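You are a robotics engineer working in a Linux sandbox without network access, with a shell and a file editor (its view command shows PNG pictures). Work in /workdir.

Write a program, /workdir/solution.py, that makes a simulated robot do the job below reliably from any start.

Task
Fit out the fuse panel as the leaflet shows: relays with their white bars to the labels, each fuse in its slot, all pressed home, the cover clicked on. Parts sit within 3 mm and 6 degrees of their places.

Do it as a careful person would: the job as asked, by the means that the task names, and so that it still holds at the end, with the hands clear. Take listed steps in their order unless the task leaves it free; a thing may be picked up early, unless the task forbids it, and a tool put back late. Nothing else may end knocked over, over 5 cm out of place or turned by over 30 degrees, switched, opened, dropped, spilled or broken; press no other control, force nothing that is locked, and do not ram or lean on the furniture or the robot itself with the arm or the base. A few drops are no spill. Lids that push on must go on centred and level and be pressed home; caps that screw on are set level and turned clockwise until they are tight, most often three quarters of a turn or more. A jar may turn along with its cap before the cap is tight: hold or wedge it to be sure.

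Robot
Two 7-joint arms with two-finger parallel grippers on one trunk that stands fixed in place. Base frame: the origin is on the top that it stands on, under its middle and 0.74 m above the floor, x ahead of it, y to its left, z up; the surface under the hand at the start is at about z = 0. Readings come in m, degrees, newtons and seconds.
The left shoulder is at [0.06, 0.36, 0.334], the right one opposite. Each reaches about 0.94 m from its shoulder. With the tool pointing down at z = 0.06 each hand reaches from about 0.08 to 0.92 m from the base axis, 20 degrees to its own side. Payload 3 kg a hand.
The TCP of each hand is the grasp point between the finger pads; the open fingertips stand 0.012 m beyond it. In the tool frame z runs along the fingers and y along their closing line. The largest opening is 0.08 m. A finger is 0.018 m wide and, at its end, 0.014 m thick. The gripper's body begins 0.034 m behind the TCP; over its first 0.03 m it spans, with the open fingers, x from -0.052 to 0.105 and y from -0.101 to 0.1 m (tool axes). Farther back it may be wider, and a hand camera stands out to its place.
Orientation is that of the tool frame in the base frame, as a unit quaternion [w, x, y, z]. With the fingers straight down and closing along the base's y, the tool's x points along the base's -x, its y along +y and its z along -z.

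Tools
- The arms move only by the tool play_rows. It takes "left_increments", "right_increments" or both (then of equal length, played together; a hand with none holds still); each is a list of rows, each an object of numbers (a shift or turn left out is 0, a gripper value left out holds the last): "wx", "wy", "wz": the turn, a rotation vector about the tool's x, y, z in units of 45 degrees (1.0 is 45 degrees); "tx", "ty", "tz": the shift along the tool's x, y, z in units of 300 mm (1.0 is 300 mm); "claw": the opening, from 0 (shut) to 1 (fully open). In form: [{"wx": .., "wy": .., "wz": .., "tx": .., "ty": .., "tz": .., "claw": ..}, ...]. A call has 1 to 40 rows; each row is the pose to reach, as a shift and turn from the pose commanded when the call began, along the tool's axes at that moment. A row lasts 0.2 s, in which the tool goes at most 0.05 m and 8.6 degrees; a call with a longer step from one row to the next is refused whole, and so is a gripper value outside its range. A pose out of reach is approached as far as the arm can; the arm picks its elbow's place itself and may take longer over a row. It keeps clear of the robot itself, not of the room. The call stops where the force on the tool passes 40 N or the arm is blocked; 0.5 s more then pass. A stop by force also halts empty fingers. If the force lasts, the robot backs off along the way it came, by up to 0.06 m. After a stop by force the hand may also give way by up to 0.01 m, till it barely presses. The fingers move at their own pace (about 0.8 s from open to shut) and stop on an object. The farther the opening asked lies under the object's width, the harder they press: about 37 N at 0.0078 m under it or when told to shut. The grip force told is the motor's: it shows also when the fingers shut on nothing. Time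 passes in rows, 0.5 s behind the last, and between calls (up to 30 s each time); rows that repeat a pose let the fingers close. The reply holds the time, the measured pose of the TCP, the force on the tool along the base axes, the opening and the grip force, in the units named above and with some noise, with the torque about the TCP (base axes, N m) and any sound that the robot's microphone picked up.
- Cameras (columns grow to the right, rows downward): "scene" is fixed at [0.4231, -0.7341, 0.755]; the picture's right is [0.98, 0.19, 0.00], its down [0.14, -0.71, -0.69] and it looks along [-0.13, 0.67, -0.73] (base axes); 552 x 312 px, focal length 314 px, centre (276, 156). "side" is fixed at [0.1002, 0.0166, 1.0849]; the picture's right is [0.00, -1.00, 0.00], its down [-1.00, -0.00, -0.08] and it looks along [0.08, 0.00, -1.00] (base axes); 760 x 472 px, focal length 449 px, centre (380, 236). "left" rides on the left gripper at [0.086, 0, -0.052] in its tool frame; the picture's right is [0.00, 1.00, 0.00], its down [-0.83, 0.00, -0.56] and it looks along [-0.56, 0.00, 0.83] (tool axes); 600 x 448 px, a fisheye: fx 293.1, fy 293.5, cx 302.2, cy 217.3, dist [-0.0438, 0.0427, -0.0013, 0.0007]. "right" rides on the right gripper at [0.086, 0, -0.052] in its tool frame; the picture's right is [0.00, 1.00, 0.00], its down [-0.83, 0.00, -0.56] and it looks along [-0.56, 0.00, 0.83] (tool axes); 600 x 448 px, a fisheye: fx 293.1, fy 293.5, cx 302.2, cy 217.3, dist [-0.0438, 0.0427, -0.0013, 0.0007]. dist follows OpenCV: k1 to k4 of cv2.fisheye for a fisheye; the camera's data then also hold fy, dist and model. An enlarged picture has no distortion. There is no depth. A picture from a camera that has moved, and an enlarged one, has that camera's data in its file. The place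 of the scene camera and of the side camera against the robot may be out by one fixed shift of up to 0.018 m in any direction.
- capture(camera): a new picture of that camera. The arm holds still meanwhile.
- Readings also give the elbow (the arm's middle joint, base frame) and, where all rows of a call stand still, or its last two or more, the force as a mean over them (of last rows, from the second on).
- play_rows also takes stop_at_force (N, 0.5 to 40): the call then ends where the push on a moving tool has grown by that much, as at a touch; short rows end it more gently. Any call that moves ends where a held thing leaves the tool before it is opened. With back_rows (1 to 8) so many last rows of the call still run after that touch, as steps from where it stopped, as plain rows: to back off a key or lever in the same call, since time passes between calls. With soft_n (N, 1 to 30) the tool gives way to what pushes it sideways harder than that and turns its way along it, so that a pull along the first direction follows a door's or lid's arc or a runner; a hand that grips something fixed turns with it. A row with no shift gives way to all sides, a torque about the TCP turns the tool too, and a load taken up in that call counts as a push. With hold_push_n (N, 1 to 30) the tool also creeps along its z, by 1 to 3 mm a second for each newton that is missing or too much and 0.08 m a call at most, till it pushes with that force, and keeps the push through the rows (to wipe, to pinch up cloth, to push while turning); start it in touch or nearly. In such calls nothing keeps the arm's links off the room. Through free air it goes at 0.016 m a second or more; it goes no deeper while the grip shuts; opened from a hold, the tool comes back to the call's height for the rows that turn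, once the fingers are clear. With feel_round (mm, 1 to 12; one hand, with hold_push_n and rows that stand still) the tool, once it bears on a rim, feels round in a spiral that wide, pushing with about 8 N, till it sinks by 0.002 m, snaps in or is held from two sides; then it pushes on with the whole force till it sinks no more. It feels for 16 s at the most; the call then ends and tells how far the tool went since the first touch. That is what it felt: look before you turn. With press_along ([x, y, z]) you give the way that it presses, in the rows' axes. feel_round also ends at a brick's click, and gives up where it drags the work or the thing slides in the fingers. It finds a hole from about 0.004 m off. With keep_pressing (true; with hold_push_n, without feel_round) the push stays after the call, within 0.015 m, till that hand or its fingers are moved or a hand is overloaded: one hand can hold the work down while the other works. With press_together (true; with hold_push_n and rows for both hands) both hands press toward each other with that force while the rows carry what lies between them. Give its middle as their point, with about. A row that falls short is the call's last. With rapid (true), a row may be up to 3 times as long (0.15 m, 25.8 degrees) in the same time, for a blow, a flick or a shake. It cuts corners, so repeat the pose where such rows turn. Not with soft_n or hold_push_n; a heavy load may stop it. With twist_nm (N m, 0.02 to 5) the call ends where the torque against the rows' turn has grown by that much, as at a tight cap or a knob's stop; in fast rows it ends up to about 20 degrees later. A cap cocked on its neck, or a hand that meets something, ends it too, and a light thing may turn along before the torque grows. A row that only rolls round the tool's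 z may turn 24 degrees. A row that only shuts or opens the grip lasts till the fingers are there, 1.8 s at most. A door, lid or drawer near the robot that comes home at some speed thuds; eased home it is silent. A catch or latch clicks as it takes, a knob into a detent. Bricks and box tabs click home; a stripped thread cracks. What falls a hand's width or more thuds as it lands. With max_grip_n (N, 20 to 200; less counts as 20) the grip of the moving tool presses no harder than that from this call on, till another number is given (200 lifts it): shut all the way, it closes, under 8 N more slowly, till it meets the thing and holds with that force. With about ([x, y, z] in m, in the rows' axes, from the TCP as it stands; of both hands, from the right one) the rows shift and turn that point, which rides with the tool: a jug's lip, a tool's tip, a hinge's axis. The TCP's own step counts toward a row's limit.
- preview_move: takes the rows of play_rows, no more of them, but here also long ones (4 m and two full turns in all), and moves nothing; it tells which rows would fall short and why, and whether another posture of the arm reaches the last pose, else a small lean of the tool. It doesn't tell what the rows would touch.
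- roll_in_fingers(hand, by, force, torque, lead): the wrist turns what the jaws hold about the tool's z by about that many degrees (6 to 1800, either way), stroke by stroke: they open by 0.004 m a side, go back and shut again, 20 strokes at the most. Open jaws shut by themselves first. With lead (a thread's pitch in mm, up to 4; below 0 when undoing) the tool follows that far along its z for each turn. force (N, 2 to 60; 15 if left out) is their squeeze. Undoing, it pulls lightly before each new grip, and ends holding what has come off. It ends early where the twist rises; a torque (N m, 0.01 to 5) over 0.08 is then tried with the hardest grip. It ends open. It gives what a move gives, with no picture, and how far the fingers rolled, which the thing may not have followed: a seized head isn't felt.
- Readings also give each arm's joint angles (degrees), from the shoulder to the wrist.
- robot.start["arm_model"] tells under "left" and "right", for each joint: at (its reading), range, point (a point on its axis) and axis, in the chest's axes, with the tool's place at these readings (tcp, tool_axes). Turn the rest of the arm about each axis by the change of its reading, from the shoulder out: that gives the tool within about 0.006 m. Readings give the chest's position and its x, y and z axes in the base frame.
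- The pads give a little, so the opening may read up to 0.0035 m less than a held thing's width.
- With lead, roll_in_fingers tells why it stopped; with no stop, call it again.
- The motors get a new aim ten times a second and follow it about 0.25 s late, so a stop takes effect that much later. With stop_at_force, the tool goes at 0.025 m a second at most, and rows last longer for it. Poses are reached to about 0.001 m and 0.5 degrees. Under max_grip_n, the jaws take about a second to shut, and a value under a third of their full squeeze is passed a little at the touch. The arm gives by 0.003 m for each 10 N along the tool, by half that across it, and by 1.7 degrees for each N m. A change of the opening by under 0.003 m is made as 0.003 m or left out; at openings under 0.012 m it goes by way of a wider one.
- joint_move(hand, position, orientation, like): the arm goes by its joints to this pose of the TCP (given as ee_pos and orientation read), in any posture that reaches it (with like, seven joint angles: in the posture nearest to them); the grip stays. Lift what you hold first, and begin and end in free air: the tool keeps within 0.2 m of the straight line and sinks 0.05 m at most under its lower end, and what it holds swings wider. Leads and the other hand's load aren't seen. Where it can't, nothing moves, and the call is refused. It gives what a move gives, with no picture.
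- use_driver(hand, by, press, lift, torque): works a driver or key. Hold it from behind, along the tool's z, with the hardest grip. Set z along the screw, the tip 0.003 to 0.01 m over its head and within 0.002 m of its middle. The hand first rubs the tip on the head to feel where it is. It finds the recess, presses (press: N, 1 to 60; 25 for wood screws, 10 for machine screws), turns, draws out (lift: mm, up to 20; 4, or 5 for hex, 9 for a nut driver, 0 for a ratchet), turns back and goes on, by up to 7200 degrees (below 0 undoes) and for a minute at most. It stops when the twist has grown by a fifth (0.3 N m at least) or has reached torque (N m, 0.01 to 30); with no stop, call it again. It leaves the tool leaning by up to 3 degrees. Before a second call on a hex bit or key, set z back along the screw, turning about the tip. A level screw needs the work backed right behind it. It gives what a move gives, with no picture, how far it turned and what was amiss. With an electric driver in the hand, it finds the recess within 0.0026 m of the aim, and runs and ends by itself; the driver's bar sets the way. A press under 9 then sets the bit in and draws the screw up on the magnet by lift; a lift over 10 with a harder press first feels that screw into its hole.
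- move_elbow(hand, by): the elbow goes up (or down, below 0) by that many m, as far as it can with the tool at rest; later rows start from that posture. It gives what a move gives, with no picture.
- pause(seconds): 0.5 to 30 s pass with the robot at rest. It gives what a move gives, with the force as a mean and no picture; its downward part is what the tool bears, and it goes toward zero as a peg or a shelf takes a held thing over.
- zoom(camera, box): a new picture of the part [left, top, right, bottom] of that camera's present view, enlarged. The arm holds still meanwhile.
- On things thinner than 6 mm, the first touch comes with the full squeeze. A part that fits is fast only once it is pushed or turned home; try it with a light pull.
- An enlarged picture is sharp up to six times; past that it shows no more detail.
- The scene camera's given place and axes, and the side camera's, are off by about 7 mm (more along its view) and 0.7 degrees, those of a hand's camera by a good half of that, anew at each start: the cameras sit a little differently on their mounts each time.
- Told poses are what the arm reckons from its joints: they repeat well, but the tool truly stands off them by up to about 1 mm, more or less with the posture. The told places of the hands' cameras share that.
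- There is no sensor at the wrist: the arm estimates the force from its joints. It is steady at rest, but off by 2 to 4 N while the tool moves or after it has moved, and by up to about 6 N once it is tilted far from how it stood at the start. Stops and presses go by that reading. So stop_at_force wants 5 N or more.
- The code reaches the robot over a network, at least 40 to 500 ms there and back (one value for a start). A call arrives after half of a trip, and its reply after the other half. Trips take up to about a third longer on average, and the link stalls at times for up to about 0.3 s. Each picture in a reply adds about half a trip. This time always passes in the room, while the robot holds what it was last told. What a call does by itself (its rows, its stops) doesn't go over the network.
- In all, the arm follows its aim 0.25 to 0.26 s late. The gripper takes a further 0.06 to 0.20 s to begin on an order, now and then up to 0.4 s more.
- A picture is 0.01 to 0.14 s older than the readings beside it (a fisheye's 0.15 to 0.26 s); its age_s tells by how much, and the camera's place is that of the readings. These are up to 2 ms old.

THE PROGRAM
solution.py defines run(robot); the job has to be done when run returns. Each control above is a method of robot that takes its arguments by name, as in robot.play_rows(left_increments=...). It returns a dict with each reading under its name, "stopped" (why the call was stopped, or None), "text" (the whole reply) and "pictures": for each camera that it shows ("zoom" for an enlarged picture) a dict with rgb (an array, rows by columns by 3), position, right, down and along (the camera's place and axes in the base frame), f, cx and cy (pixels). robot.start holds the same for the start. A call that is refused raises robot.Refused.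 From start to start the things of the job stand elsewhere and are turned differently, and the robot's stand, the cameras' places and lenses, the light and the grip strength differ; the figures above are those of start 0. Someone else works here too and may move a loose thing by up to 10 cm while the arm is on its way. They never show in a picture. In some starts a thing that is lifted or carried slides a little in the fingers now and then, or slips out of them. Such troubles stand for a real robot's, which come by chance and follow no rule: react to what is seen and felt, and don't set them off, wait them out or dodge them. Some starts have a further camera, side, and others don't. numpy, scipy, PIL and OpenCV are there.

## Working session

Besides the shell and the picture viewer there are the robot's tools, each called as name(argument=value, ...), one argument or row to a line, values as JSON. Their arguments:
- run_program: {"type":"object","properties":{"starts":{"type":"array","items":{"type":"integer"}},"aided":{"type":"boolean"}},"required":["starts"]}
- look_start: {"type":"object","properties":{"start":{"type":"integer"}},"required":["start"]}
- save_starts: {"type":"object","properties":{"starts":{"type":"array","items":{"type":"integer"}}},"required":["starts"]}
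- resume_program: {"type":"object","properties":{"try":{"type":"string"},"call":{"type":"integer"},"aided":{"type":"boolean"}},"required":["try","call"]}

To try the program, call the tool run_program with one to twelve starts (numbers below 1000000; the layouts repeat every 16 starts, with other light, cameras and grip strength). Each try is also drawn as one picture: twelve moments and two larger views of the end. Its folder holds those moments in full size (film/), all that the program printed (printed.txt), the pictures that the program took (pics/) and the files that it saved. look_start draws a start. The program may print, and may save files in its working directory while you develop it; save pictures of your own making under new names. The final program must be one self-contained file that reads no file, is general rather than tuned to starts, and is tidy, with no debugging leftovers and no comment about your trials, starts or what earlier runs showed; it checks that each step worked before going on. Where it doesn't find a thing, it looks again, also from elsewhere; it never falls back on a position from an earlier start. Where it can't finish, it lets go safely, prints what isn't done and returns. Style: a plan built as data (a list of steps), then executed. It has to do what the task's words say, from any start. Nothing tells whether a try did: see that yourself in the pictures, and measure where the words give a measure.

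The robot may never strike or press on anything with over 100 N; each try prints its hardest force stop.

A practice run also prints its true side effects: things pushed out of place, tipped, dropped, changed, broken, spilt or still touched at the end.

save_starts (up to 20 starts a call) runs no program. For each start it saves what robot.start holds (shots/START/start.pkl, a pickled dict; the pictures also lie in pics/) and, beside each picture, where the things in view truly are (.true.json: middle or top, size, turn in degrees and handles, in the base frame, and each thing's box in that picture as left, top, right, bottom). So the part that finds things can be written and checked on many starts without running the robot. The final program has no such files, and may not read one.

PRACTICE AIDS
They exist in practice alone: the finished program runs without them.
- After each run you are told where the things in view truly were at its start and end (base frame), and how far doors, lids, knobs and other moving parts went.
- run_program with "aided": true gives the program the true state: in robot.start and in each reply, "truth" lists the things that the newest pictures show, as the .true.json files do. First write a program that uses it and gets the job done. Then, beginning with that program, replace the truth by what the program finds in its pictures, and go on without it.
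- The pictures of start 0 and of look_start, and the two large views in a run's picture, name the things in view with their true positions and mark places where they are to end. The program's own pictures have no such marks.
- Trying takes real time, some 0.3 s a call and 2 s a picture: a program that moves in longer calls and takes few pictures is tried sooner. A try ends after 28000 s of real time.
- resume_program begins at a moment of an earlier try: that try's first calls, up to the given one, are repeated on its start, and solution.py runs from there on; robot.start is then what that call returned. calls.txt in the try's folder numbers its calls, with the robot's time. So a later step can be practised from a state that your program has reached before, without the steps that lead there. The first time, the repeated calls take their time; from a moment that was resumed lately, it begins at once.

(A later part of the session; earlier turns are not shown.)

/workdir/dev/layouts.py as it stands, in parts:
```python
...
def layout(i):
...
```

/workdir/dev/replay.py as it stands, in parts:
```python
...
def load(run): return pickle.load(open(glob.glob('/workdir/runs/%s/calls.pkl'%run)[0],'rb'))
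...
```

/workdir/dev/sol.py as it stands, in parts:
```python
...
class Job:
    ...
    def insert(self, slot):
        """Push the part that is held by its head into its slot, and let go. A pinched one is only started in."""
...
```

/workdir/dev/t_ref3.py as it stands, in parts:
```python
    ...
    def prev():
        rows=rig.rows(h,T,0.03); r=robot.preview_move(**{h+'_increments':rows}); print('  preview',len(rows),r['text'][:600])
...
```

```bash
cd /workdir && ls runs | tail -30 && ls shots | tr '\n' ' ' && ls shots/12 shots/12/pics; cat dev/t_12.py dev/e_y.py; cat dev/world.py dev/layouts.py dev/t_g.py
```

```text
020_start0
021_start49
021_start53
021_start58
021_start60
022_start12
023_start12
024_start64
024_start66
024_start67
024_start68
024_start70
024_start71
024_start72
024_start73
024_start74
024_start75
024_start77
024_start78
025_start74
026_start106
026_start81
026_start83
026_start85
026_start86
026_start87
026_start89
026_start90
026_start93
026_start95
0 1 10 11 12 13 14 15 2 3 4 5 6 7 8 9 shots/12:
pics
start.pkl

shots/12/pics:
000_left.json
000_left.png
000_left.true.json
000_right.json
000_right.png
000_right.true.json
000_scene.json
000_scene.png
000_scene.true.json
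000_side.json
000_side.png
000_side.true.json
import fake,world,numpy as np, sol as S
w=fake.world
def w2(i):
    r=w(i)
    for p in r[0]:
        if p.colour=='yellow' and p.pose[1,3]<-0.35: p.pose=S.shift(0.0,0.5)@p.pose
    return r
fake.world=w2
fake.play(12)
Q=[('left', 0, ('yellow', 0, 0, -15, 4, np.float64(4.9), np.float64(-0.011)), [[0.96593, 0.0, -0.25882, 0.17216], [-0.0, -1.0, -0.0, -0.40082], [-0.25882, 0.0, -0.96593, 0.02286], [0.0, 0.0, 0.0, 1.0]]), ('right', 0, ('yellow', 0, 0, -15, 4, np.float64(4.0), np.float64(-0.011)), [[0.96593, 0.0, -0.25882, 0.17216], [-0.0, -1.0, -0.0, -0.40082], [-0.25882, 0.0, -0.96593, 0.02286], [0.0, 0.0, 0.0, 1.0]]), ('left', 0, ('yellow', 0, 15, -15, 4, np.float64(4.5), np.float64(-0.01)), [[0.93301, 0.25882, -0.25, 0.17234], [0.25, -0.96593, -0.06699, -0.4022], [-0.25882, 0.0, -0.96593, 0.02286], [0.0, 0.0, 0.0, 1.0]]), ('right', 0, ('yellow', 0, 15, -15, 4, np.float64(3.7), np.float64(-0.01)), [[0.93301, 0.25882, -0.25, 0.17234], [0.25, -0.96593, -0.06699, -0.4022], [-0.25882, 0.0, -0.96593, 0.02286], [0.0, 0.0, 0.0, 1.0]]), ('left', 0, ('yellow', 0, 210, 30, 7, np.float64(4.3), np.float64(-0.011)), [[-0.75, -0.5, -0.43301, 0.17614], [-0.43301, 0.86603, -0.25, -0.40161], [0.5, 0.0, -0.86603, 0.02377], [0.0, 0.0, 0.0, 1.0]]), ('right', 0, ('yellow', 0, 210, 30, 7, np.float64(5.1), np.float64(-0.011)), [[-0.75, -0.5, -0.43301, 0.17614], [-0.43301, 0.86603, -0.25, -0.40161], [0.5, 0.0, -0.86603, 0.02377], [0.0, 0.0, 0.0, 1.0]]), ('right', 0, ('yellow', 0, 315, -15, 4, np.float64(3.7), np.float64(-0.008)), [[0.68301, -0.70711, -0.18301, 0.17372], [-0.68301, -0.70711, 0.18301, -0.39704], [-0.25882, 0.0, -0.96593, 0.02286], [0.0, 0.0, 0.0, 1.0]]), ('right', 0, ('yellow', 0, 330, -15, 4, np.float64(3.9), np.float64(-0.011)), [[0.83652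, -0.5, -0.22414, 0.17287], [-0.48296, -0.86603, 0.12941, -0.39815], [-0.25882, 0.0, -0.96593, 0.02286], [0.0, 0.0, 0.0, 1.0]]), ('left', 0, ('yellow', 0, 345, -15, 4, np.float64(5.2), np.float64(-0.01)), [[0.93301, -0.25882, -0.25, 0.17234], [-0.25, -0.96593, 0.06699, -0.39944], [-0.25882, 0.0, -0.96593, 0.02286], [0.0, 0.0, 0.0, 1.0]]), ('right', 0, ('yellow', 0, 345, -15, 4, np.float64(3.8), np.float64(-0.01)), [[0.93301, -0.25882, -0.25, 0.17234], [-0.25, -0.96593, 0.06699, -0.39944], [-0.25882, 0.0, -0.96593, 0.02286], [0.0, 0.0, 0.0, 1.0]]), ('right', 0.08, ('yellow', 1, 195, 0, 1, np.float64(5.4), np.float64(-0.017)), [[-0.96593, -0.25882, -0.0, 0.18973], [-0.25882, 0.96593, 0.0, -0.44646], [0.0, 0.0, -1.0, 0.021], [0.0, 0.0, 0.0, 1.0]]), ('right', 0.08, ('yellow', 1, 195, 15, 7, np.float64(2.3), np.float64(0.002)), [[-0.93301, -0.25882, -0.25, 0.18457], [-0.25, 0.96593, -0.06699, -0.44784], [0.25882, 0.0, -0.96593, 0.02286], [0.0, 0.0, 0.0, 1.0]]), ('right', 0.08, ('yellow', 1, 210, 0, 8, np.float64(4.0), np.float64(-0.01)), [[-0.86603, -0.5, -0.0, 0.20113], [-0.5, 0.86603, 0.0, -0.44174], [0.0, 0.0, -1.0, 0.021], [0.0, 0.0, 0.0, 1.0]]), ('right', 0.08, ('yellow', 1, 210, 15, 14, np.float64(2.9), np.float64(-0.004)), [[-0.83652, -0.5, -0.22414, 0.1965], [-0.48296, 0.86603, -0.12941, -0.44441], [0.25882, 0.0, -0.96593, 0.02286], [0.0, 0.0, 0.0, 1.0]]), ('left', 0.08, ('yellow', 1, 330, 0, 14, np.float64(2.6), np.float64(0.003)), [[0.86603, -0.5, -0.0, 0.20113], [-0.5, -0.86603, -0.0, -0.3599], [0.0, 0.0, -1.0, 0.021], [0.0, 0.0, 0.0, 1.0]]), ('right', 0.08, ('yellow', 1, 330, 0, 14, np.float64(4.0), np.float64(0.002)), [[0.86603, -0.5, -0.0, 0.20113], [-0.5, -0.86603, -0.0, -0.3599], [0.0, 0.0, -1.0, 0.021], [0.0, 0.0, 0.0, 1.0]]), ('left', 0.08, ('yellow', 1, 330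, -15, 4, np.float64(2.7), np.float64(0.002)), [[0.83652, -0.5, -0.22414, 0.1965], [-0.48296, -0.86603, 0.12941, -0.35723], [-0.25882, 0.0, -0.96593, 0.02286], [0.0, 0.0, 0.0, 1.0]]), ('right', 0.08, ('yellow', 1, 330, -15, 4, np.float64(2.2), np.float64(0.002)), [[0.83652, -0.5, -0.22414, 0.1965], [-0.48296, -0.86603, 0.12941, -0.35723], [-0.25882, 0.0, -0.96593, 0.02286], [0.0, 0.0, 0.0, 1.0]]), ('left', 0.08, ('yellow', 1, 345, -15, 1, np.float64(2.8), np.float64(-0.0)), [[0.93301, -0.25882, -0.25, 0.18457], [-0.25, -0.96593, 0.06699, -0.3538], [-0.25882, 0.0, -0.96593, 0.02286], [0.0, 0.0, 0.0, 1.0]]), ('right', 0.08, ('yellow', 1, 345, -15, 1, np.float64(2.4), np.float64(-0.0)), [[0.93301, -0.25882, -0.25, 0.18457], [-0.25, -0.96593, 0.06699, -0.3538], [-0.25882, 0.0, -0.96593, 0.02286], [0.0, 0.0, 0.0, 1.0]]), ('right', 0.08, ('yellow', -1, 15, 0, 8, np.float64(3.2), np.float64(-0.003)), [[0.96593, 0.25882, 0.0, 0.18973], [0.25882, -0.96593, -0.0, -0.44646], [0.0, 0.0, -1.0, 0.021], [0.0, 0.0, 0.0, 1.0]]), ('right', 0.08, ('yellow', -1, 15, 15, 3, np.float64(7.8), np.float64(-0.015)), [[0.93301, 0.25882, 0.25, 0.1949], [0.25, -0.96593, 0.06699, -0.44508], [0.25882, 0.0, -0.96593, 0.02286], [0.0, 0.0, 0.0, 1.0]]), ('right', 0.08, ('yellow', -1, 15, -15, 4, np.float64(2.2), np.float64(0.002)), [[0.93301, 0.25882, -0.25, 0.18457], [0.25, -0.96593, -0.06699, -0.44784], [-0.25882, 0.0, -0.96593, 0.02286], [0.0, 0.0, 0.0, 1.0]]), ('right', 0.08, ('yellow', -1, 30, 0, 8, np.float64(3.9), np.float64(-0.01)), [[0.86603, 0.5, 0.0, 0.20113], [0.5, -0.86603, -0.0, -0.44174], [0.0, 0.0, -1.0, 0.021], [0.0, 0.0, 0.0, 1.0]]), ('right', 0.08, ('yellow', -1, 30, -15, 4, np.float64(2.8), np.float64(-0.004)), [[0.83652, 0.5, -0.22414, 0.1965], [0.48296, -0.86603, -0.12941, -0.44441],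 [-0.25882, 0.0, -0.96593, 0.02286], [0.0, 0.0, 0.0, 1.0]]), ('left', 0, ('green', 0, 0, 0, 9, np.float64(4.0), np.float64(-0.009)), [[1.0, 0.0, 0.0, 0.18418], [0.0, -1.0, -0.0, -0.3055], [0.0, 0.0, -1.0, 0.021], [0.0, 0.0, 0.0, 1.0]]), ('right', 0, ('green', 0, 0, 0, 9, np.float64(5.7), np.float64(-0.009)), [[1.0, 0.0, 0.0, 0.18418], [0.0, -1.0, -0.0, -0.3055], [0.0, 0.0, -1.0, 0.021], [0.0, 0.0, 0.0, 1.0]]), ('left', 0, ('green', 0, 0, -15, 4, np.float64(2.5), np.float64(-0.001)), [[0.96593, 0.0, -0.25882, 0.17883], [-0.0, -1.0, -0.0, -0.3055], [-0.25882, 0.0, -0.96593, 0.02286], [0.0, 0.0, 0.0, 1.0]]), ('right', 0, ('green', 0, 0, -15, 4, np.float64(2.7), np.float64(-0.001)), [[0.96593, 0.0, -0.25882, 0.17883], [-0.0, -1.0, -0.0, -0.3055], [-0.25882, 0.0, -0.96593, 0.02286], [0.0, 0.0, 0.0, 1.0]]), ('left', 0, ('green', 0, 15, 0, 7, np.float64(4.2), np.float64(-0.011)), [[0.96593, 0.25882, 0.0, 0.18418], [0.25882, -0.96593, -0.0, -0.3055], [0.0, 0.0, -1.0, 0.021], [0.0, 0.0, 0.0, 1.0]]), ('right', 0, ('green', 0, 15, 0, 7, np.float64(6.0), np.float64(-0.011)), [[0.96593, 0.25882, 0.0, 0.18418], [0.25882, -0.96593, -0.0, -0.3055], [0.0, 0.0, -1.0, 0.021], [0.0, 0.0, 0.0, 1.0]]), ('left', 0, ('green', 0, 15, -15, 4, np.float64(2.5), np.float64(-0.001)), [[0.93301, 0.25882, -0.25, 0.17901], [0.25, -0.96593, -0.06699, -0.30688], [-0.25882, 0.0, -0.96593, 0.02286], [0.0, 0.0, 0.0, 1.0]]), ('right', 0, ('green', 0, 15, -15, 4, np.float64(2.5), np.float64(-0.001)), [[0.93301, 0.25882, -0.25, 0.17901], [0.25, -0.96593, -0.06699, -0.30688], [-0.25882, 0.0, -0.96593, 0.02286], [0.0, 0.0, 0.0, 1.0]]), ('left', 0, ('green', 0, 30, 0, 7, np.float64(4.3), np.float64(-0.011)), [[0.86603, 0.5, 0.0, 0.18418], [0.5, -0.86603, -0.0, -0.3055], [0.0, 0.0, -1.0, 0.021], [0.0, 0.0, 0.0, 1.0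]]), ('right', 0, ('green', 0, 30, 0, 7, np.float64(6.0), np.float64(-0.011)), [[0.86603, 0.5, 0.0, 0.18418], [0.5, -0.86603, -0.0, -0.3055], [0.0, 0.0, -1.0, 0.021], [0.0, 0.0, 0.0, 1.0]]), ('left', 0, ('green', 0, 30, -15, 9, np.float64(2.5), np.float64(-0.001)), [[0.83652, 0.5, -0.22414, 0.17955], [0.48296, -0.86603, -0.12941, -0.30817], [-0.25882, 0.0, -0.96593, 0.02286], [0.0, 0.0, 0.0, 1.0]]), ('right', 0, ('green', 0, 30, -15, 9, np.float64(2.8), np.float64(-0.001)), [[0.83652, 0.5, -0.22414, 0.17955], [0.48296, -0.86603, -0.12941, -0.30817], [-0.25882, 0.0, -0.96593, 0.02286], [0.0, 0.0, 0.0, 1.0]]), ('left', 0, ('green', 0, 45, 0, 10, np.float64(3.9), np.float64(-0.008)), [[0.70711, 0.70711, 0.0, 0.18418], [0.70711, -0.70711, -0.0, -0.3055], [0.0, 0.0, -1.0, 0.021], [0.0, 0.0, 0.0, 1.0]]), ('right', 0, ('green', 0, 45, 0, 10, np.float64(5.6), np.float64(-0.008)), [[0.70711, 0.70711, 0.0, 0.18418], [0.70711, -0.70711, -0.0, -0.3055], [0.0, 0.0, -1.0, 0.021], [0.0, 0.0, 0.0, 1.0]]), ('left', 0, ('green', 0, 45, -15, 16, np.float64(2.4), np.float64(-0.0)), [[0.68301, 0.70711, -0.18301, 0.1804], [0.68301, -0.70711, -0.18301, -0.30928], [-0.25882, 0.0, -0.96593, 0.02286], [0.0, 0.0, 0.0, 1.0]]), ('right', 0, ('green', 0, 45, -15, 16, np.float64(2.6), np.float64(-0.0)), [[0.68301, 0.70711, -0.18301, 0.1804], [0.68301, -0.70711, -0.18301, -0.30928], [-0.25882, 0.0, -0.96593, 0.02286], [0.0, 0.0, 0.0, 1.0]]), ('left', 0, ('green', 0, 60, 0, 2, np.float64(5.2), np.float64(-0.016)), [[0.5, 0.86603, 0.0, 0.18418], [0.86603, -0.5, -0.0, -0.3055], [0.0, 0.0, -1.0, 0.021], [0.0, 0.0, 0.0, 1.0]]), ('right', 0, ('green', 0, 60, 0, 2, np.float64(7.0), np.float64(-0.016)), [[0.5, 0.86603, 0.0, 0.18418], [0.86603, -0.5, -0.0, -0.3055], [0.0, 0.0, -1.0, 0.021], [0.0, 0.0, 0.0, 1.0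]]), ('left', 0, ('green', 0, 60, -15, 5, np.float64(4.0), np.float64(-0.013)), [[0.48296, 0.86603, -0.12941, 0.1815], [0.83652, -0.5, -0.22414, -0.31013], [-0.25882, 0.0, -0.96593, 0.02286], [0.0, 0.0, 0.0, 1.0]]), ('right', 0, ('green', 0, 60, -15, 5, np.float64(4.1), np.float64(-0.013)), [[0.48296, 0.86603, -0.12941, 0.1815], [0.83652, -0.5, -0.22414, -0.31013], [-0.25882, 0.0, -0.96593, 0.02286], [0.0, 0.0, 0.0, 1.0]]), ('left', 0, ('green', 0, 150, 30, 3, np.float64(3.6), np.float64(-0.007)), [[-0.75, 0.5, -0.43301, 0.18281], [0.43301, 0.86603, 0.25, -0.30471], [0.5, 0.0, -0.86603, 0.02377], [0.0, 0.0, 0.0, 1.0]]), ('right', 0, ('green', 0, 150, 30, 3, np.float64(4.4), np.float64(-0.007)), [[-0.75, 0.5, -0.43301, 0.18281], [0.43301, 0.86603, 0.25, -0.30471], [0.5, 0.0, -0.86603, 0.02377], [0.0, 0.0, 0.0, 1.0]]), ('left', 0, ('green', 0, 165, 30, 1, np.float64(3.5), np.float64(-0.007)), [[-0.83652, 0.25882, -0.48296, 0.18265], [0.22414, 0.96593, 0.12941, -0.30509], [0.5, 0.0, -0.86603, 0.02377], [0.0, 0.0, 0.0, 1.0]]), ('right', 0, ('green', 0, 165, 30, 1, np.float64(4.6), np.float64(-0.007)), [[-0.83652, 0.25882, -0.48296, 0.18265], [0.22414, 0.96593, 0.12941, -0.30509], [0.5, 0.0, -0.86603, 0.02377], [0.0, 0.0, 0.0, 1.0]]), ('left', 0, ('green', 0, 225, 30, 3, np.float64(4.4), np.float64(-0.015)), [[-0.61237, -0.70711, -0.35355, 0.18306], [-0.61237, 0.70711, -0.35355, -0.30662], [0.5, 0.0, -0.86603, 0.02377], [0.0, 0.0, 0.0, 1.0]]), ('right', 0, ('green', 0, 225, 30, 3, np.float64(6.7), np.float64(-0.015)), [[-0.61237, -0.70711, -0.35355, 0.18306], [-0.61237, 0.70711, -0.35355, -0.30662], [0.5, 0.0, -0.86603, 0.02377], [0.0, 0.0, 0.0, 1.0]]), ('left', 0, ('green', 0, 240, 30, 10, np.float64(2.8), np.float64(-0.004)), [[-0.43301, -0.86603, -0.25, 0.18339], [-0.75, 0.5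, -0.43301, -0.30687], [0.5, 0.0, -0.86603, 0.02377], [0.0, 0.0, 0.0, 1.0]]), ('right', 0, ('green', 0, 240, 30, 10, np.float64(4.9), np.float64(-0.004)), [[-0.43301, -0.86603, -0.25, 0.18339], [-0.75, 0.5, -0.43301, -0.30687], [0.5, 0.0, -0.86603, 0.02377], [0.0, 0.0, 0.0, 1.0]]), ('left', 0, ('green', 0, 240, 42, 3, np.float64(1.5), np.float64(0.009)), [[-0.37157, -0.86603, -0.33457, 0.18494], [-0.64358, 0.5, -0.57948, -0.30418], [0.66913, 0.0, -0.74314, 0.02377], [0.0, 0.0, 0.0, 1.0]]), ('right', 0, ('green', 0, 240, 42, 3, np.float64(1.7), np.float64(0.009)), [[-0.37157, -0.86603, -0.33457, 0.18494], [-0.64358, 0.5, -0.57948, -0.30418], [0.66913, 0.0, -0.74314, 0.02377], [0.0, 0.0, 0.0, 1.0]]), ('left', 0, ('green', 0, 255, 42, 3, np.float64(4.2), np.float64(-0.013)), [[-0.19234, -0.96593, -0.17318, 0.18457], [-0.71782, 0.25882, -0.64633, -0.30403], [0.66913, 0.0, -0.74314, 0.02377], [0.0, 0.0, 0.0, 1.0]]), ('right', 0, ('green', 0, 255, 42, 3, np.float64(4.6), np.float64(-0.013)), [[-0.19234, -0.96593, -0.17318, 0.18457], [-0.71782, 0.25882, -0.64633, -0.30403], [0.66913, 0.0, -0.74314, 0.02377], [0.0, 0.0, 0.0, 1.0]]), ('left', 0, ('green', 0, 345, 0, 10, np.float64(3.9), np.float64(-0.008)), [[0.96593, -0.25882, -0.0, 0.18418], [-0.25882, -0.96593, -0.0, -0.3055], [0.0, 0.0, -1.0, 0.021], [0.0, 0.0, 0.0, 1.0]]), ('right', 0, ('green', 0, 345, 0, 10, np.float64(5.6), np.float64(-0.008)), [[0.96593, -0.25882, -0.0, 0.18418], [-0.25882, -0.96593, -0.0, -0.3055], [0.0, 0.0, -1.0, 0.021], [0.0, 0.0, 0.0, 1.0]]), ('left', 0, ('green', 0, 345, -15, 4, np.float64(2.5), np.float64(-0.001)), [[0.93301, -0.25882, -0.25, 0.17901], [-0.25, -0.96593, 0.06699, -0.30412], [-0.25882, 0.0, -0.96593, 0.02286], [0.0, 0.0, 0.0, 1.0]]), ('right', 0, ('green', 0, 345, -15, 4, np.float64(2.5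), np.float64(-0.001)), [[0.93301, -0.25882, -0.25, 0.17901], [-0.25, -0.96593, 0.06699, -0.30412], [-0.25882, 0.0, -0.96593, 0.02286], [0.0, 0.0, 0.0, 1.0]]), ('right', 0.08, ('cover', 0, 151, 15, 72, np.float64(1.4), np.float64(0.057)), [[-0.84482, 0.48481, -0.22637, 0.142], [0.46829, 0.87462, 0.12548, -0.559], [0.25882, 0.0, -0.96593, 0.05866], [0.0, 0.0, 0.0, 1.0]]), ('right', 0.08, ('cover', 0.095, 151, 15, 72, [], []), [[-0.84482, 0.48481, -0.22637, 0.142], [0.46829, 0.87462, 0.12548, -0.559], [0.25882, 0.0, -0.96593, 0.15366], [0.0, 0.0, 0.0, 1.0]]), ('right', 0.08, ('cover', 0, 151, 0, 52, np.float64(0.4), np.float64(0.034)), [[-0.87462, 0.48481, 0.0, 0.142], [0.48481, 0.87462, 0.0, -0.559], [0.0, 0.0, -1.0, 0.0568], [0.0, 0.0, 0.0, 1.0]]), ('right', 0.08, ('cover', 0.095, 151, 0, 52, np.float64(4.0), np.float64(0.013)), [[-0.87462, 0.48481, 0.0, 0.142], [0.48481, 0.87462, 0.0, -0.559], [0.0, 0.0, -1.0, 0.1518], [0.0, 0.0, 0.0, 1.0]]), ('right', 0.08, ('cover', 0, 151, 30, 64, np.float64(0.3), np.float64(0.032)), [[-0.75744, 0.48481, -0.43731, 0.142], [0.41986, 0.87462, 0.2424, -0.559], [0.5, 0.0, -0.86603, 0.05957], [0.0, 0.0, 0.0, 1.0]]), ('right', 0.08, ('cover', 0.095, 151, 30, 64, np.float64(0.6), np.float64(0.027)), [[-0.75744, 0.48481, -0.43731, 0.142], [0.41986, 0.87462, 0.2424, -0.559], [0.5, 0.0, -0.86603, 0.15457], [0.0, 0.0, 0.0, 1.0]]), ('right', 0.08, ('cover', 0, 151, -15, 34, np.float64(3.2), np.float64(0.016)), [[-0.84482, 0.48481, 0.22637, 0.142], [0.46829, 0.87462, -0.12548, -0.559], [-0.25882, 0.0, -0.96593, 0.05866], [0.0, 0.0, 0.0, 1.0]]), ('right', 0.08, ('cover', 0.095, 151, -15, 34, np.float64(1.2), np.float64(0.036)), [[-0.84482, 0.48481, 0.22637, 0.142], [0.46829, 0.87462, -0.12548, -0.559], [-0.25882, 0.0, -0.96593, 0.15366], [0.0, 0.0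, 0.0, 1.0]]), ('right', 0.08, ('cover', 0, 151, 45, 51, np.float64(0.2), np.float64(0.073)), [[-0.61845, 0.48481, -0.61845, 0.142], [0.34281, 0.87462, 0.34281, -0.559], [0.70711, 0.0, -0.70711, 0.05947], [0.0, 0.0, 0.0, 1.0]]), ('right', 0.08, ('cover', 0.095, 151, 45, 51, np.float64(0.1), np.float64(0.045)), [[-0.61845, 0.48481, -0.61845, 0.142], [0.34281, 0.87462, 0.34281, -0.559], [0.70711, 0.0, -0.70711, 0.15447], [0.0, 0.0, 0.0, 1.0]]), ('right', 0.08, ('cover', 0, 151, -25, 28, [], []), [[-0.79267, 0.48481, 0.36963, 0.142], [0.43939, 0.87462, -0.20489, -0.559], [-0.42262, 0.0, -0.90631, 0.05937], [0.0, 0.0, 0.0, 1.0]]), ('right', 0.08, ('cover', 0.095, 151, -25, 28, [], []), [[-0.79267, 0.48481, 0.36963, 0.142], [0.43939, 0.87462, -0.20489, -0.559], [-0.42262, 0.0, -0.90631, 0.15437], [0.0, 0.0, 0.0, 1.0]]), ('right', 0.08, ('cover', 0, -29, 15, 60, np.float64(3.1), np.float64(0.017)), [[0.84482, -0.48481, 0.22637, 0.142], [-0.46829, -0.87462, -0.12548, -0.559], [0.25882, 0.0, -0.96593, 0.05866], [0.0, 0.0, 0.0, 1.0]]), ('right', 0.08, ('cover', 0.095, -29, 15, 60, np.float64(1.2), np.float64(0.036)), [[0.84482, -0.48481, 0.22637, 0.142], [-0.46829, -0.87462, -0.12548, -0.559], [0.25882, 0.0, -0.96593, 0.15366], [0.0, 0.0, 0.0, 1.0]]), ('right', 0.08, ('cover', 0, -29, 0, 72, np.float64(0.3), np.float64(0.054)), [[0.87462, -0.48481, -0.0, 0.142], [-0.48481, -0.87462, -0.0, -0.559], [0.0, 0.0, -1.0, 0.0568], [0.0, 0.0, 0.0, 1.0]]), ('right', 0.08, ('cover', 0.095, -29, 0, 72, np.float64(3.9), np.float64(0.011)), [[0.87462, -0.48481, -0.0, 0.142], [-0.48481, -0.87462, -0.0, -0.559], [0.0, 0.0, -1.0, 0.1518], [0.0, 0.0, 0.0, 1.0]]), ('right', 0.08, ('cover', 0, -29, 30, 40, [], []), [[0.75744, -0.48481, 0.43731, 0.142], [-0.41986, -0.87462, -0.2424, -0.559], [0.5, 0.0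, -0.86603, 0.05957], [0.0, 0.0, 0.0, 1.0]]), ('right', 0.08, ('cover', 0.095, -29, 30, 40, [], []), [[0.75744, -0.48481, 0.43731, 0.142], [-0.41986, -0.87462, -0.2424, -0.559], [0.5, 0.0, -0.86603, 0.15457], [0.0, 0.0, 0.0, 1.0]]), ('right', 0.08, ('cover', 0, -29, -15, 72, np.float64(1.3), np.float64(0.069)), [[0.84482, -0.48481, -0.22637, 0.142], [-0.46829, -0.87462, 0.12548, -0.559], [-0.25882, 0.0, -0.96593, 0.05866], [0.0, 0.0, 0.0, 1.0]]), ('right', 0.08, ('cover', 0.095, -29, -15, 72, [], []), [[0.84482, -0.48481, -0.22637, 0.142], [-0.46829, -0.87462, 0.12548, -0.559], [-0.25882, 0.0, -0.96593, 0.15366], [0.0, 0.0, 0.0, 1.0]]), ('right', 0.08, ('cover', 0, -29, 45, 23, [], []), [[0.61845, -0.48481, 0.61845, 0.142], [-0.34281, -0.87462, -0.34281, -0.559], [0.70711, 0.0, -0.70711, 0.05947], [0.0, 0.0, 0.0, 1.0]]), ('right', 0.08, ('cover', 0.095, -29, 45, 23, [], []), [[0.61845, -0.48481, 0.61845, 0.142], [-0.34281, -0.87462, -0.34281, -0.559], [0.70711, 0.0, -0.70711, 0.15447], [0.0, 0.0, 0.0, 1.0]]), ('right', 0.08, ('cover', 0, -29, -25, 54, np.float64(1.1), np.float64(0.017)), [[0.79267, -0.48481, -0.36963, 0.142], [-0.43939, -0.87462, 0.20489, -0.559], [-0.42262, 0.0, -0.90631, 0.05937], [0.0, 0.0, 0.0, 1.0]]), ('right', 0.08, ('cover', 0.095, -29, -25, 54, np.float64(1.6), np.float64(0.016)), [[0.79267, -0.48481, -0.36963, 0.142], [-0.43939, -0.87462, 0.20489, -0.559], [-0.42262, 0.0, -0.90631, 0.15437], [0.0, 0.0, 0.0, 1.0]])]

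def DEBUG(*a): pass
def run(robot):
    import pickle
    job=Job(robot); rig=job.rig; job.draw_back(); out=[]
    job.scene.surroundings=[box((570,900),(-900,900),(0,280)),box((0,900),(-900,900),(0,70))]
    for h,T0 in (('right',tool_down((0.36,-0.45,0.15),0,-15)),('left',tool_down((0.3,-0.3,0.13),0,-15))):
        rig.park(OTHER[h]); rig.travel(h,[T0],make_room=False)
        for op in (0.08,0):
            rig.grip(h,op)
            for hh,o,a,T in Q:
                if hh==h and o==op: out.append((h,o,a,rig.preview(h,np.array(T))))
    pickle.dump(out,open('prev.pkl','wb'))
from data import *
from layouts import layout
MM=0.001
def world(i):
    FIX=pickle.load(open('/workdir/dev/fix.pkl','rb')); OUT=pickle.load(open('/workdir/dev/parts.pkl','rb')); L=layout(i)
    V,T=load(i); parts=[]
    for ii,k,n,sc,so,X,d,dy in OUT:
        if ii==i:
            K=S.FUSE if n=='fuse' else S.RELAY; X=X.copy(); X[:2,3]-=d[:2]/1000; yaw=S.heading(X[:3,2])
            parts.append(S.Part(K,S.shift(X[0,3],X[1,3],K.half[1])@S.turn('z',yaw-90)@S.turn('x',-90),V[k].truth['name'].split()[0]))
    P=S.shift(L['panel'][0],L['panel'][1]-0.001,0.033); H=S.shift(*L['holder'],0.018); lt=L['leaf']; c=L['cover']
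    foot=S.shift(*lt['centre'][:2])@S.turn('z',lt['yaw']+90)@S.shift(-0.0965)
    fixed=S.placed(P,S.PANEL_BOXES)+S.placed(H,S.HOLDER.boxes)+S.placed(S.shift(*c['centre'][:2],0.043)@S.turn('z',c['yaw']),S.COVER_BOXES)+S.placed(S.shift(H[0,3]-0.015,H[1,3]+0.295),S.TRAY_BOXES)+[S.box((0,120),(-220,220),(-10,305),foot@S.turn('y',27))]+S.ROBOT_POST+S.ARM_FEET
    full=[b for K,sl in((S.FUSE,S.FUSE_SLOTS),(S.RELAY,S.RELAY_SLOTS)) for s in sl for b in S.placed(P@s@S.shift(z=K.half[2]),[K.body])]
    return parts,fixed,full,P,H
if __name__=='__main__':
    import time
    for i in range(16):
        parts,fixed,full,P,H=world(i); out=[]; t0=time.time()
        for p in parts:
            oth=[b for q in parts if q is not p for b in q.boxes()]
            d=S.grasps(p,fixed+full+oth,True)
            if d and d[0].cost<1.5: continue
            f=lambda g:'%.1f'%g[0].cost if g else '--'
            a=S.grasps(p,fixed+oth,False)
            out.append(f"{p.colour[:3]}{p.kind.name[0]} d{f(d)} d0{f(S.grasps(p,fixed+oth,True))} any{f(a)} alone{f(S.grasps(p,fixed,False)) if not a or a[0].cost>1.5 else ''} full{f(S.grasps(p,fixed+full+oth,False))}")
        print(i,len(parts),' | '.join(out),'%.1fs'%(time.time()-t0))
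import json,glob,numpy as np
def layout(i):
    T={}
    for f in sorted(glob.glob(f'/workdir/shots/{i}/pics/*.true.json')):
        for t in json.load(open(f))['things']:
            T.setdefault(t['name'],{})[tuple(t['centre'])]=t
    parts=[t for n,d in T.items() if n.endswith(('fuse','relay')) for t in d.values()]
    one=lambda n:list(T[n].values())[0] if n in T else None
    H=one('wooden fuse holder'); H=np.array(H['centre'][:2]) if H else np.array({2:[0.335,0.08],7:[0.335,0.08]}[i%16])
    return dict(parts=parts,holder=H,panel=H+[-0.025,-0.249],cover=one('clear fuse panel cover'),leaf=one('fuse panel leaflet'))
def rect(c,yaw,a,b,n=12):
    u=np.array([np.cos(np.radians(yaw)),np.sin(np.radians(yaw))]); v=np.array([-u[1],u[0]]); t=np.linspace(-1,1,n)[:,None]
    return np.array(c[:2])+np.vstack([s*a/2*u+t*b/2*v for s in(-1,1)]+[s*b/2*v+t*a/2*u for s in(-1,1)])
def sd(P,c,yaw,a,b):
    u=np.array([np.cos(np.radians(yaw)),np.sin(np.radians(yaw))]); v=np.array([-u[1],u[0]]); D=P-np.array(c[:2])
    q=np.abs(np.c_[D@u,D@v])-[a/2,b/2]; return (np.linalg.norm(np.maximum(q,0),axis=1)+np.minimum(q.max(1),0)).min()
if __name__=='__main__':
    import cv2
    im=np.full((1000,1100,3),255,np.uint8); px=lambda P:(np.c_[550-P[:,1]*1200,500-P[:,0]*1200]).astype(np.int32)
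    for i in range(16):
        L=layout(i); out=[]
        for t in L['parts']:
            P=rect(t['centre'],t['yaw'],t['size'][2],t['size'][1])
            d={'panel':sd(P,L['panel'],0,0.12,0.204),'tab':sd(P,L['panel'],0,0.024,0.25),'holder':sd(P,L['holder'],0,0.186,0.176),'cable':min(sd(P,L['panel']+[0.09,-0.055],0,0.07,0.02),sd(P,L['panel']+[0.135,-0.11],0,0.035,0.13)),
               'leaf':sd(P,L['leaf']['centre'],L['leaf']['yaw'],0.42,0.193),'cover':sd(P,L['cover']['centre'],L['cover']['yaw'],0.204,0.12),'post':np.linalg.norm(P,axis=1).min()-0.05,
               'part':min(sd(P,o['centre'],o['yaw'],o['size'][2],o['size'][1]) for o in L['parts'] if o is not t)}
            s=' '.join(f'{k}{v*1000:.0f}' for k,v in d.items() if v<(0.05 if k in('leaf','post') else 0.018))
            if s: out.append(f"{t['name']}@{t['yaw']:.0f}:{s}")
            cv2.polylines(im,[px(cv2.convexHull((P-L['holder']).astype(np.float32))[:,0])],True,(0,0,255) if 'fuse' in t['name'] else (255,0,0))
        cv2.polylines(im,[px(cv2.convexHull((rect(L['cover']['centre'],L['cover']['yaw'],0.204,0.12)-L['holder']).astype(np.float32))[:,0]+[0,0.2])],True,(200,200,200))
        print(i,len(L['parts']),'; '.join(out))
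    for c,a,b in(([0,0],0.186,0.176),([-0.025,-0.249],0.12,0.204)): cv2.polylines(im,[px(cv2.convexHull(rect(c,0,a,b).astype(np.float32))[:,0])],True,(0,0,0))
    cv2.imwrite('/workdir/v/a.png',im[130:930])
import sys,pickle,numpy as np; import sol as S
from world import world
from fake import Fake
S.DEBUG=lambda *a:None
def job(i,full=False):
    parts,fixed,fl,P,H=world(i); from layouts import layout; L=layout(i); R=Fake(i); R.out=[]; R.width=lambda:0.028
    J=S.Job(R); sc=J.scene; sc.panel=P; sc.holder=H; c=L['cover']; sc.cover=S.shift(*c['centre'][:2],0.043)@S.turn('z',c['yaw'])
    n=len(S.PANEL_BOXES)+len(S.HOLDER.boxes)+2; sc.surroundings=S.placed(S.shift(*P[:2,3]),S.ROOM_ROUND_PANEL)+fixed[n:n+2]; sc.loose=parts
    if full: sc.seated=[S.Part(k,P@s@k.seat,c) for k,c,s in S.FITTINGS]
    for h in S.HANDS: J.rig.park(h)
    return J
if __name__=='__main__':
  for full in (False,True):
    J=job(12,full); p=[p for p in J.scene.loose if p.colour=='yellow' and p.pose[0,3]<0.25][0]; print(p.pose[:3,3])
    gs=S.grasps(p,J.scene.boxes(p),False); tried=[]
    for g in gs:
        if any(np.allclose(g.tool[:3,:3],o,atol=0.01) for o in tried): continue
        tried.append(g.tool[:3,:3]); out=[]
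        for h in S.HANDS:
            o=J.rig.postures(h,[S.raised(g.tool,S.HOVER),g.tool])
            out.append((h,'%.1f'%o[0][0],J.rig.rooms(h,o[0][1]).round(3).tolist(),np.degrees(o[0][1][-1]).round().astype(int).tolist()) if o else None)
        if any(out) or len(tried)<15: print('%.2f yaw %.0f tilt %.0f'%(g.cost,S.heading(g.tool[:3,0]),np.degrees(np.arcsin(g.tool[2,0]))),out)
```

View /workdir/shots/12/pics/000_side.png

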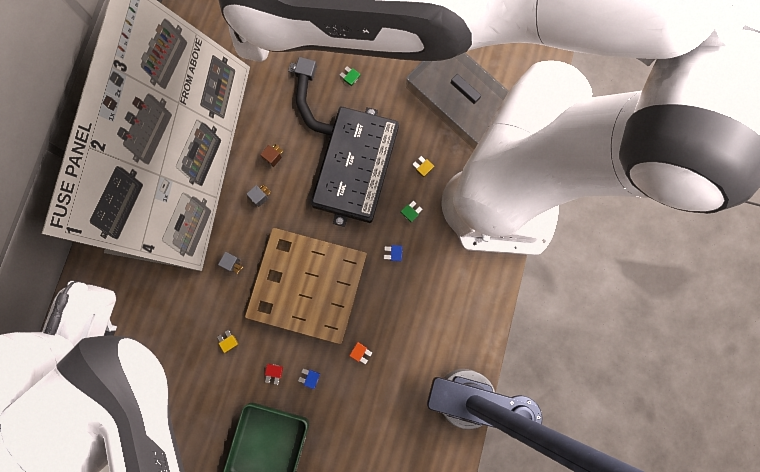

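```bash
cd /workdir && cat v/fakeA.txt v/fakeB.txt | cut -c1-400; python3 - <<'E'
import sys; sys.path.insert(0,'dev')
from layouts import layout
L=layout(12)
for t in L['parts']: print(t['name'],t['centre'],t['yaw'],t['size'])
print(L['panel'],L['cover'])
import pickle
P=pickle.load(open('runs/023_start12/prev.pkl','rb'))
for h,o,a,t in P:
    if a[0]=='yellow': print(h,o,a[1:4],'%.3f'%a[6],t[:230].replace('\n',' '))
E
```

```text
blue fuse [0.284, 0.042, 0.004] -5.0 [0.009, 0.029, 0.034]
blue fuse [0.195, -0.222, 0.004] 12.0 [0.009, 0.029, 0.034]
green fuse [0.181, -0.311, 0.004] -119.0 [0.009, 0.029, 0.034]
green fuse [0.373, -0.548, 0.004] -23.0 [0.009, 0.029, 0.034]
yellow fuse [0.45, 0.018, 0.004] 138.0 [0.009, 0.029, 0.034]
yellow fuse [0.183, -0.404, 0.004] -30.0 [0.009, 0.029, 0.034]
red fuse [0.349, 0.053, 0.004] -85.0 [0.009, 0.029, 0.034]
orange fuse [0.203, -0.025, 0.004] 164.0 [0.009, 0.029, 0.034]
grey relay [0.472, -0.264, 0.014] -121.0 [0.028, 0.028, 0.037]
grey relay [0.482, -0.122, 0.014] 168.0 [0.028, 0.028, 0.037]
brown relay [0.471, -0.348, 0.014] -114.0 [0.028, 0.028, 0.037]
[ 0.31  -0.369] {'name': 'clear fuse panel cover', 'centre': [0.142, -0.559, 0.03], 'size': [0.204, 0.12, 0.059], 'yaw': 151.0, 'tilt': 0, 'foot_top_z': [0.0, 0.059], 'box': [406, 53, 508, 149]}
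right 0.08 (1, 195, 0) -0.017 right hand would fall short: row 1 (row 1: joint 4 at its end (1 is at the shoulder); short by 0.094 m and 72.0 degrees; no clear posture reaches the last pose from here; it does with the tool turned by [-8.0, 29.0, 0.0] degrees a
right 0.08 (1, 195, 15) 0.002 right hand would fall short: row 1 (row 1: joint 4 at its end (1 is at the shoulder); short by 0.082 m and 62.0 degrees; no clear posture reaches the last pose from here; it does with the tool turned by [-4.0, 14.0, 0.0] degrees a
right 0.08 (1, 210, 0) -0.010 right hand would fall short: row 1 (row 1: joint 4 at its end (1 is at the shoulder); short by 0.086 m and 62.0 degrees; no clear posture reaches the last pose from here; it does with the tool turned by [8.0, 29.0, 0.0] degrees ab
right 0.08 (1, 210, 15) -0.004 right hand would fall short: row 1 (row 1: joint 4 at its end (1 is at the shoulder); short by 0.081 m and 58.0 degrees; no clear posture reaches the last pose from here; it does with the tool turned by [-15.0, 26.0, 0.0] degrees 
right 0.08 (1, 330, 0) 0.002 right hand would fall short: row 1 (row 1: the arm would meet the robot's body; short by 0.145 m and 22.0 degrees; no clear posture reaches the last pose from here; it does with the tool turned by [-26.0, 15.0, 0.0] degrees about 
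right 0.08 (1, 330, -15) 0.002 right hand would fall short: row 1 (row 1: joint 4, 7 at its end (1 is at the shoulder); short by 0.115 m and 15.0 degrees; no clear posture reaches the last pose from here; it does with the tool turned by [-13.0, 7.0, 4.0] degree
right 0.08 (1, 345, -15) -0.000 right hand would fall short: row 1 (row 1: the arm would meet the robot's body; short by 0.141 m and 9.0 degrees; no clear posture reaches the last pose from here; it does with the tool turned by [-14.0, 26.0, 5.0] degrees about t
right 0.08 (-1, 15, 0) -0.003 right hand would fall short: row 1 (row 1: the arm would meet the robot's body; short by 0.138 m and 14.0 degrees; no clear posture reaches the last pose from here; it does with the tool turned by [29.0, 8.0, 0.0] degrees about th
right 0.08 (-1, 15, 15) -0.015 right hand would fall short: row 1 (row 1: the arm would meet the robot's body; short by 0.143 m and 23.0 degrees; no clear posture reaches the last pose from here; it does with the tool turned by [-8.0, 29.0, 0.0] degrees about t
right 0.08 (-1, 15, -15) 0.002 right hand would fall short: row 1 (row 1: the arm would meet the robot's body; short by 0.119 m and 8.0 degrees; no clear posture reaches the last pose from here; it does with the tool turned by [14.0, 4.0, -4.0] degrees about th
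right 0.08 (-1, 30, 0) -0.010 right hand would fall short: row 1 (row 1: the arm would meet the robot's body; short by 0.122 m and 19.0 degrees; no clear posture reaches the last pose from here; it does with the tool turned by [26.0, 15.0, 0.0] degrees about t
right 0.08 (-1, 30, -15) -0.004 right hand would fall short: row 1 (row 1: the arm would meet the robot's body; short by 0.102 m and 15.0 degrees; no clear posture reaches the last pose from here; it does with the tool turned by [25.0, 14.0, -8.0] degrees about 
right 0 (0, 0, -15) -0.011 right hand would fall short: row 1 (row 1: the arm would meet the robot's body; short by 0.138 m and 0.0 degrees; no clear posture reaches the last pose from here; it does with the tool turned by [20.0, 21.0, -5.0] degrees about t
right 0 (0, 15, -15) -0.010 right hand would fall short: row 1 (row 1: the arm would meet the robot's body; short by 0.132 m and 9.0 degrees; no clear posture reaches the last pose from here; it does with the tool turned by [-8.0, 29.0, 0.0] degrees about th
right 0 (0, 210, 30) -0.011 right hand would fall short: row 1 (row 1: the arm would meet the robot's body; short by 0.135 m and 91.0 degrees; no clear posture reaches the last pose from here; it does with the tool turned by [5.0, 28.0, -11.0] degrees about 
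right 0 (0, 315, -15) -0.008 right hand would fall short: row 1 (row 1: joint 4, 7 at its end (1 is at the shoulder); short by 0.127 m and 25.0 degrees; no clear posture reaches the last pose from here; it does with the tool turned by [1.0, 29.0, 5.0] degrees
right 0 (0, 330, -15) -0.011 right hand would fall short: row 1 (row 1: the arm would meet the robot's body; short by 0.139 m and 18.0 degrees; no clear posture reaches the last pose from here; it does with the tool turned by [-7.0, 29.0, 5.0] degrees about t
right 0 (0, 345, -15) -0.010 right hand would fall short: row 1 (row 1: the arm would meet the robot's body; short by 0.138 m and 9.0 degrees; no clear posture reaches the last pose from here; it does with the tool turned by [-14.0, 26.0, 5.0] degrees about t
left 0.08 (1, 330, 0) 0.003 left hand would fall short: row 1 (row 1: the arm would meet the other arm; short by 0.03 m and 6.0 degrees; no clear posture reaches the last pose from here; it does with the tool turned by [-26.0, 15.0, 0.0] degrees about the ba
left 0.08 (1, 330, -15) 0.002 left hand would fall short: row 1 (row 1: the arm would meet the other arm; short by 0.03 m and 6.0 degrees; no clear posture reaches the last pose from here; it does with the tool turned by [-13.0, 7.0, 4.0] degrees about the bas
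left 0.08 (1, 345, -15) -0.000 left hand would fall short: row 1 (row 1: the arm would meet the other arm; short by 0.03 m and 3.0 degrees; no clear posture reaches the last pose from here; it does with the tool turned by [-14.0, 26.0, 5.0] degrees about the ba
left 0 (0, 0, -15) -0.011 left hand would fall short: row 1 (row 1: the arm would meet the robot's body; short by 0.049 m and 0.0 degrees; no clear posture reaches the last pose from here)
left 0 (0, 15, -15) -0.010 left hand would fall short: row 1 (row 1: the arm would meet the robot's body; short by 0.044 m and 3.0 degrees; no clear posture reaches the last pose from here)
left 0 (0, 210, 30) -0.011 left hand would fall short: row 1 (row 1: the arm would meet the robot's body; short by 0.105 m and 83.0 degrees; no clear posture reaches the last pose from here)
left 0 (0, 345, -15) -0.010 left hand would fall short: row 1 (row 1: the arm would meet the robot's body; short by 0.049 m and 4.0 degrees; no clear posture reaches the last pose from here)
```

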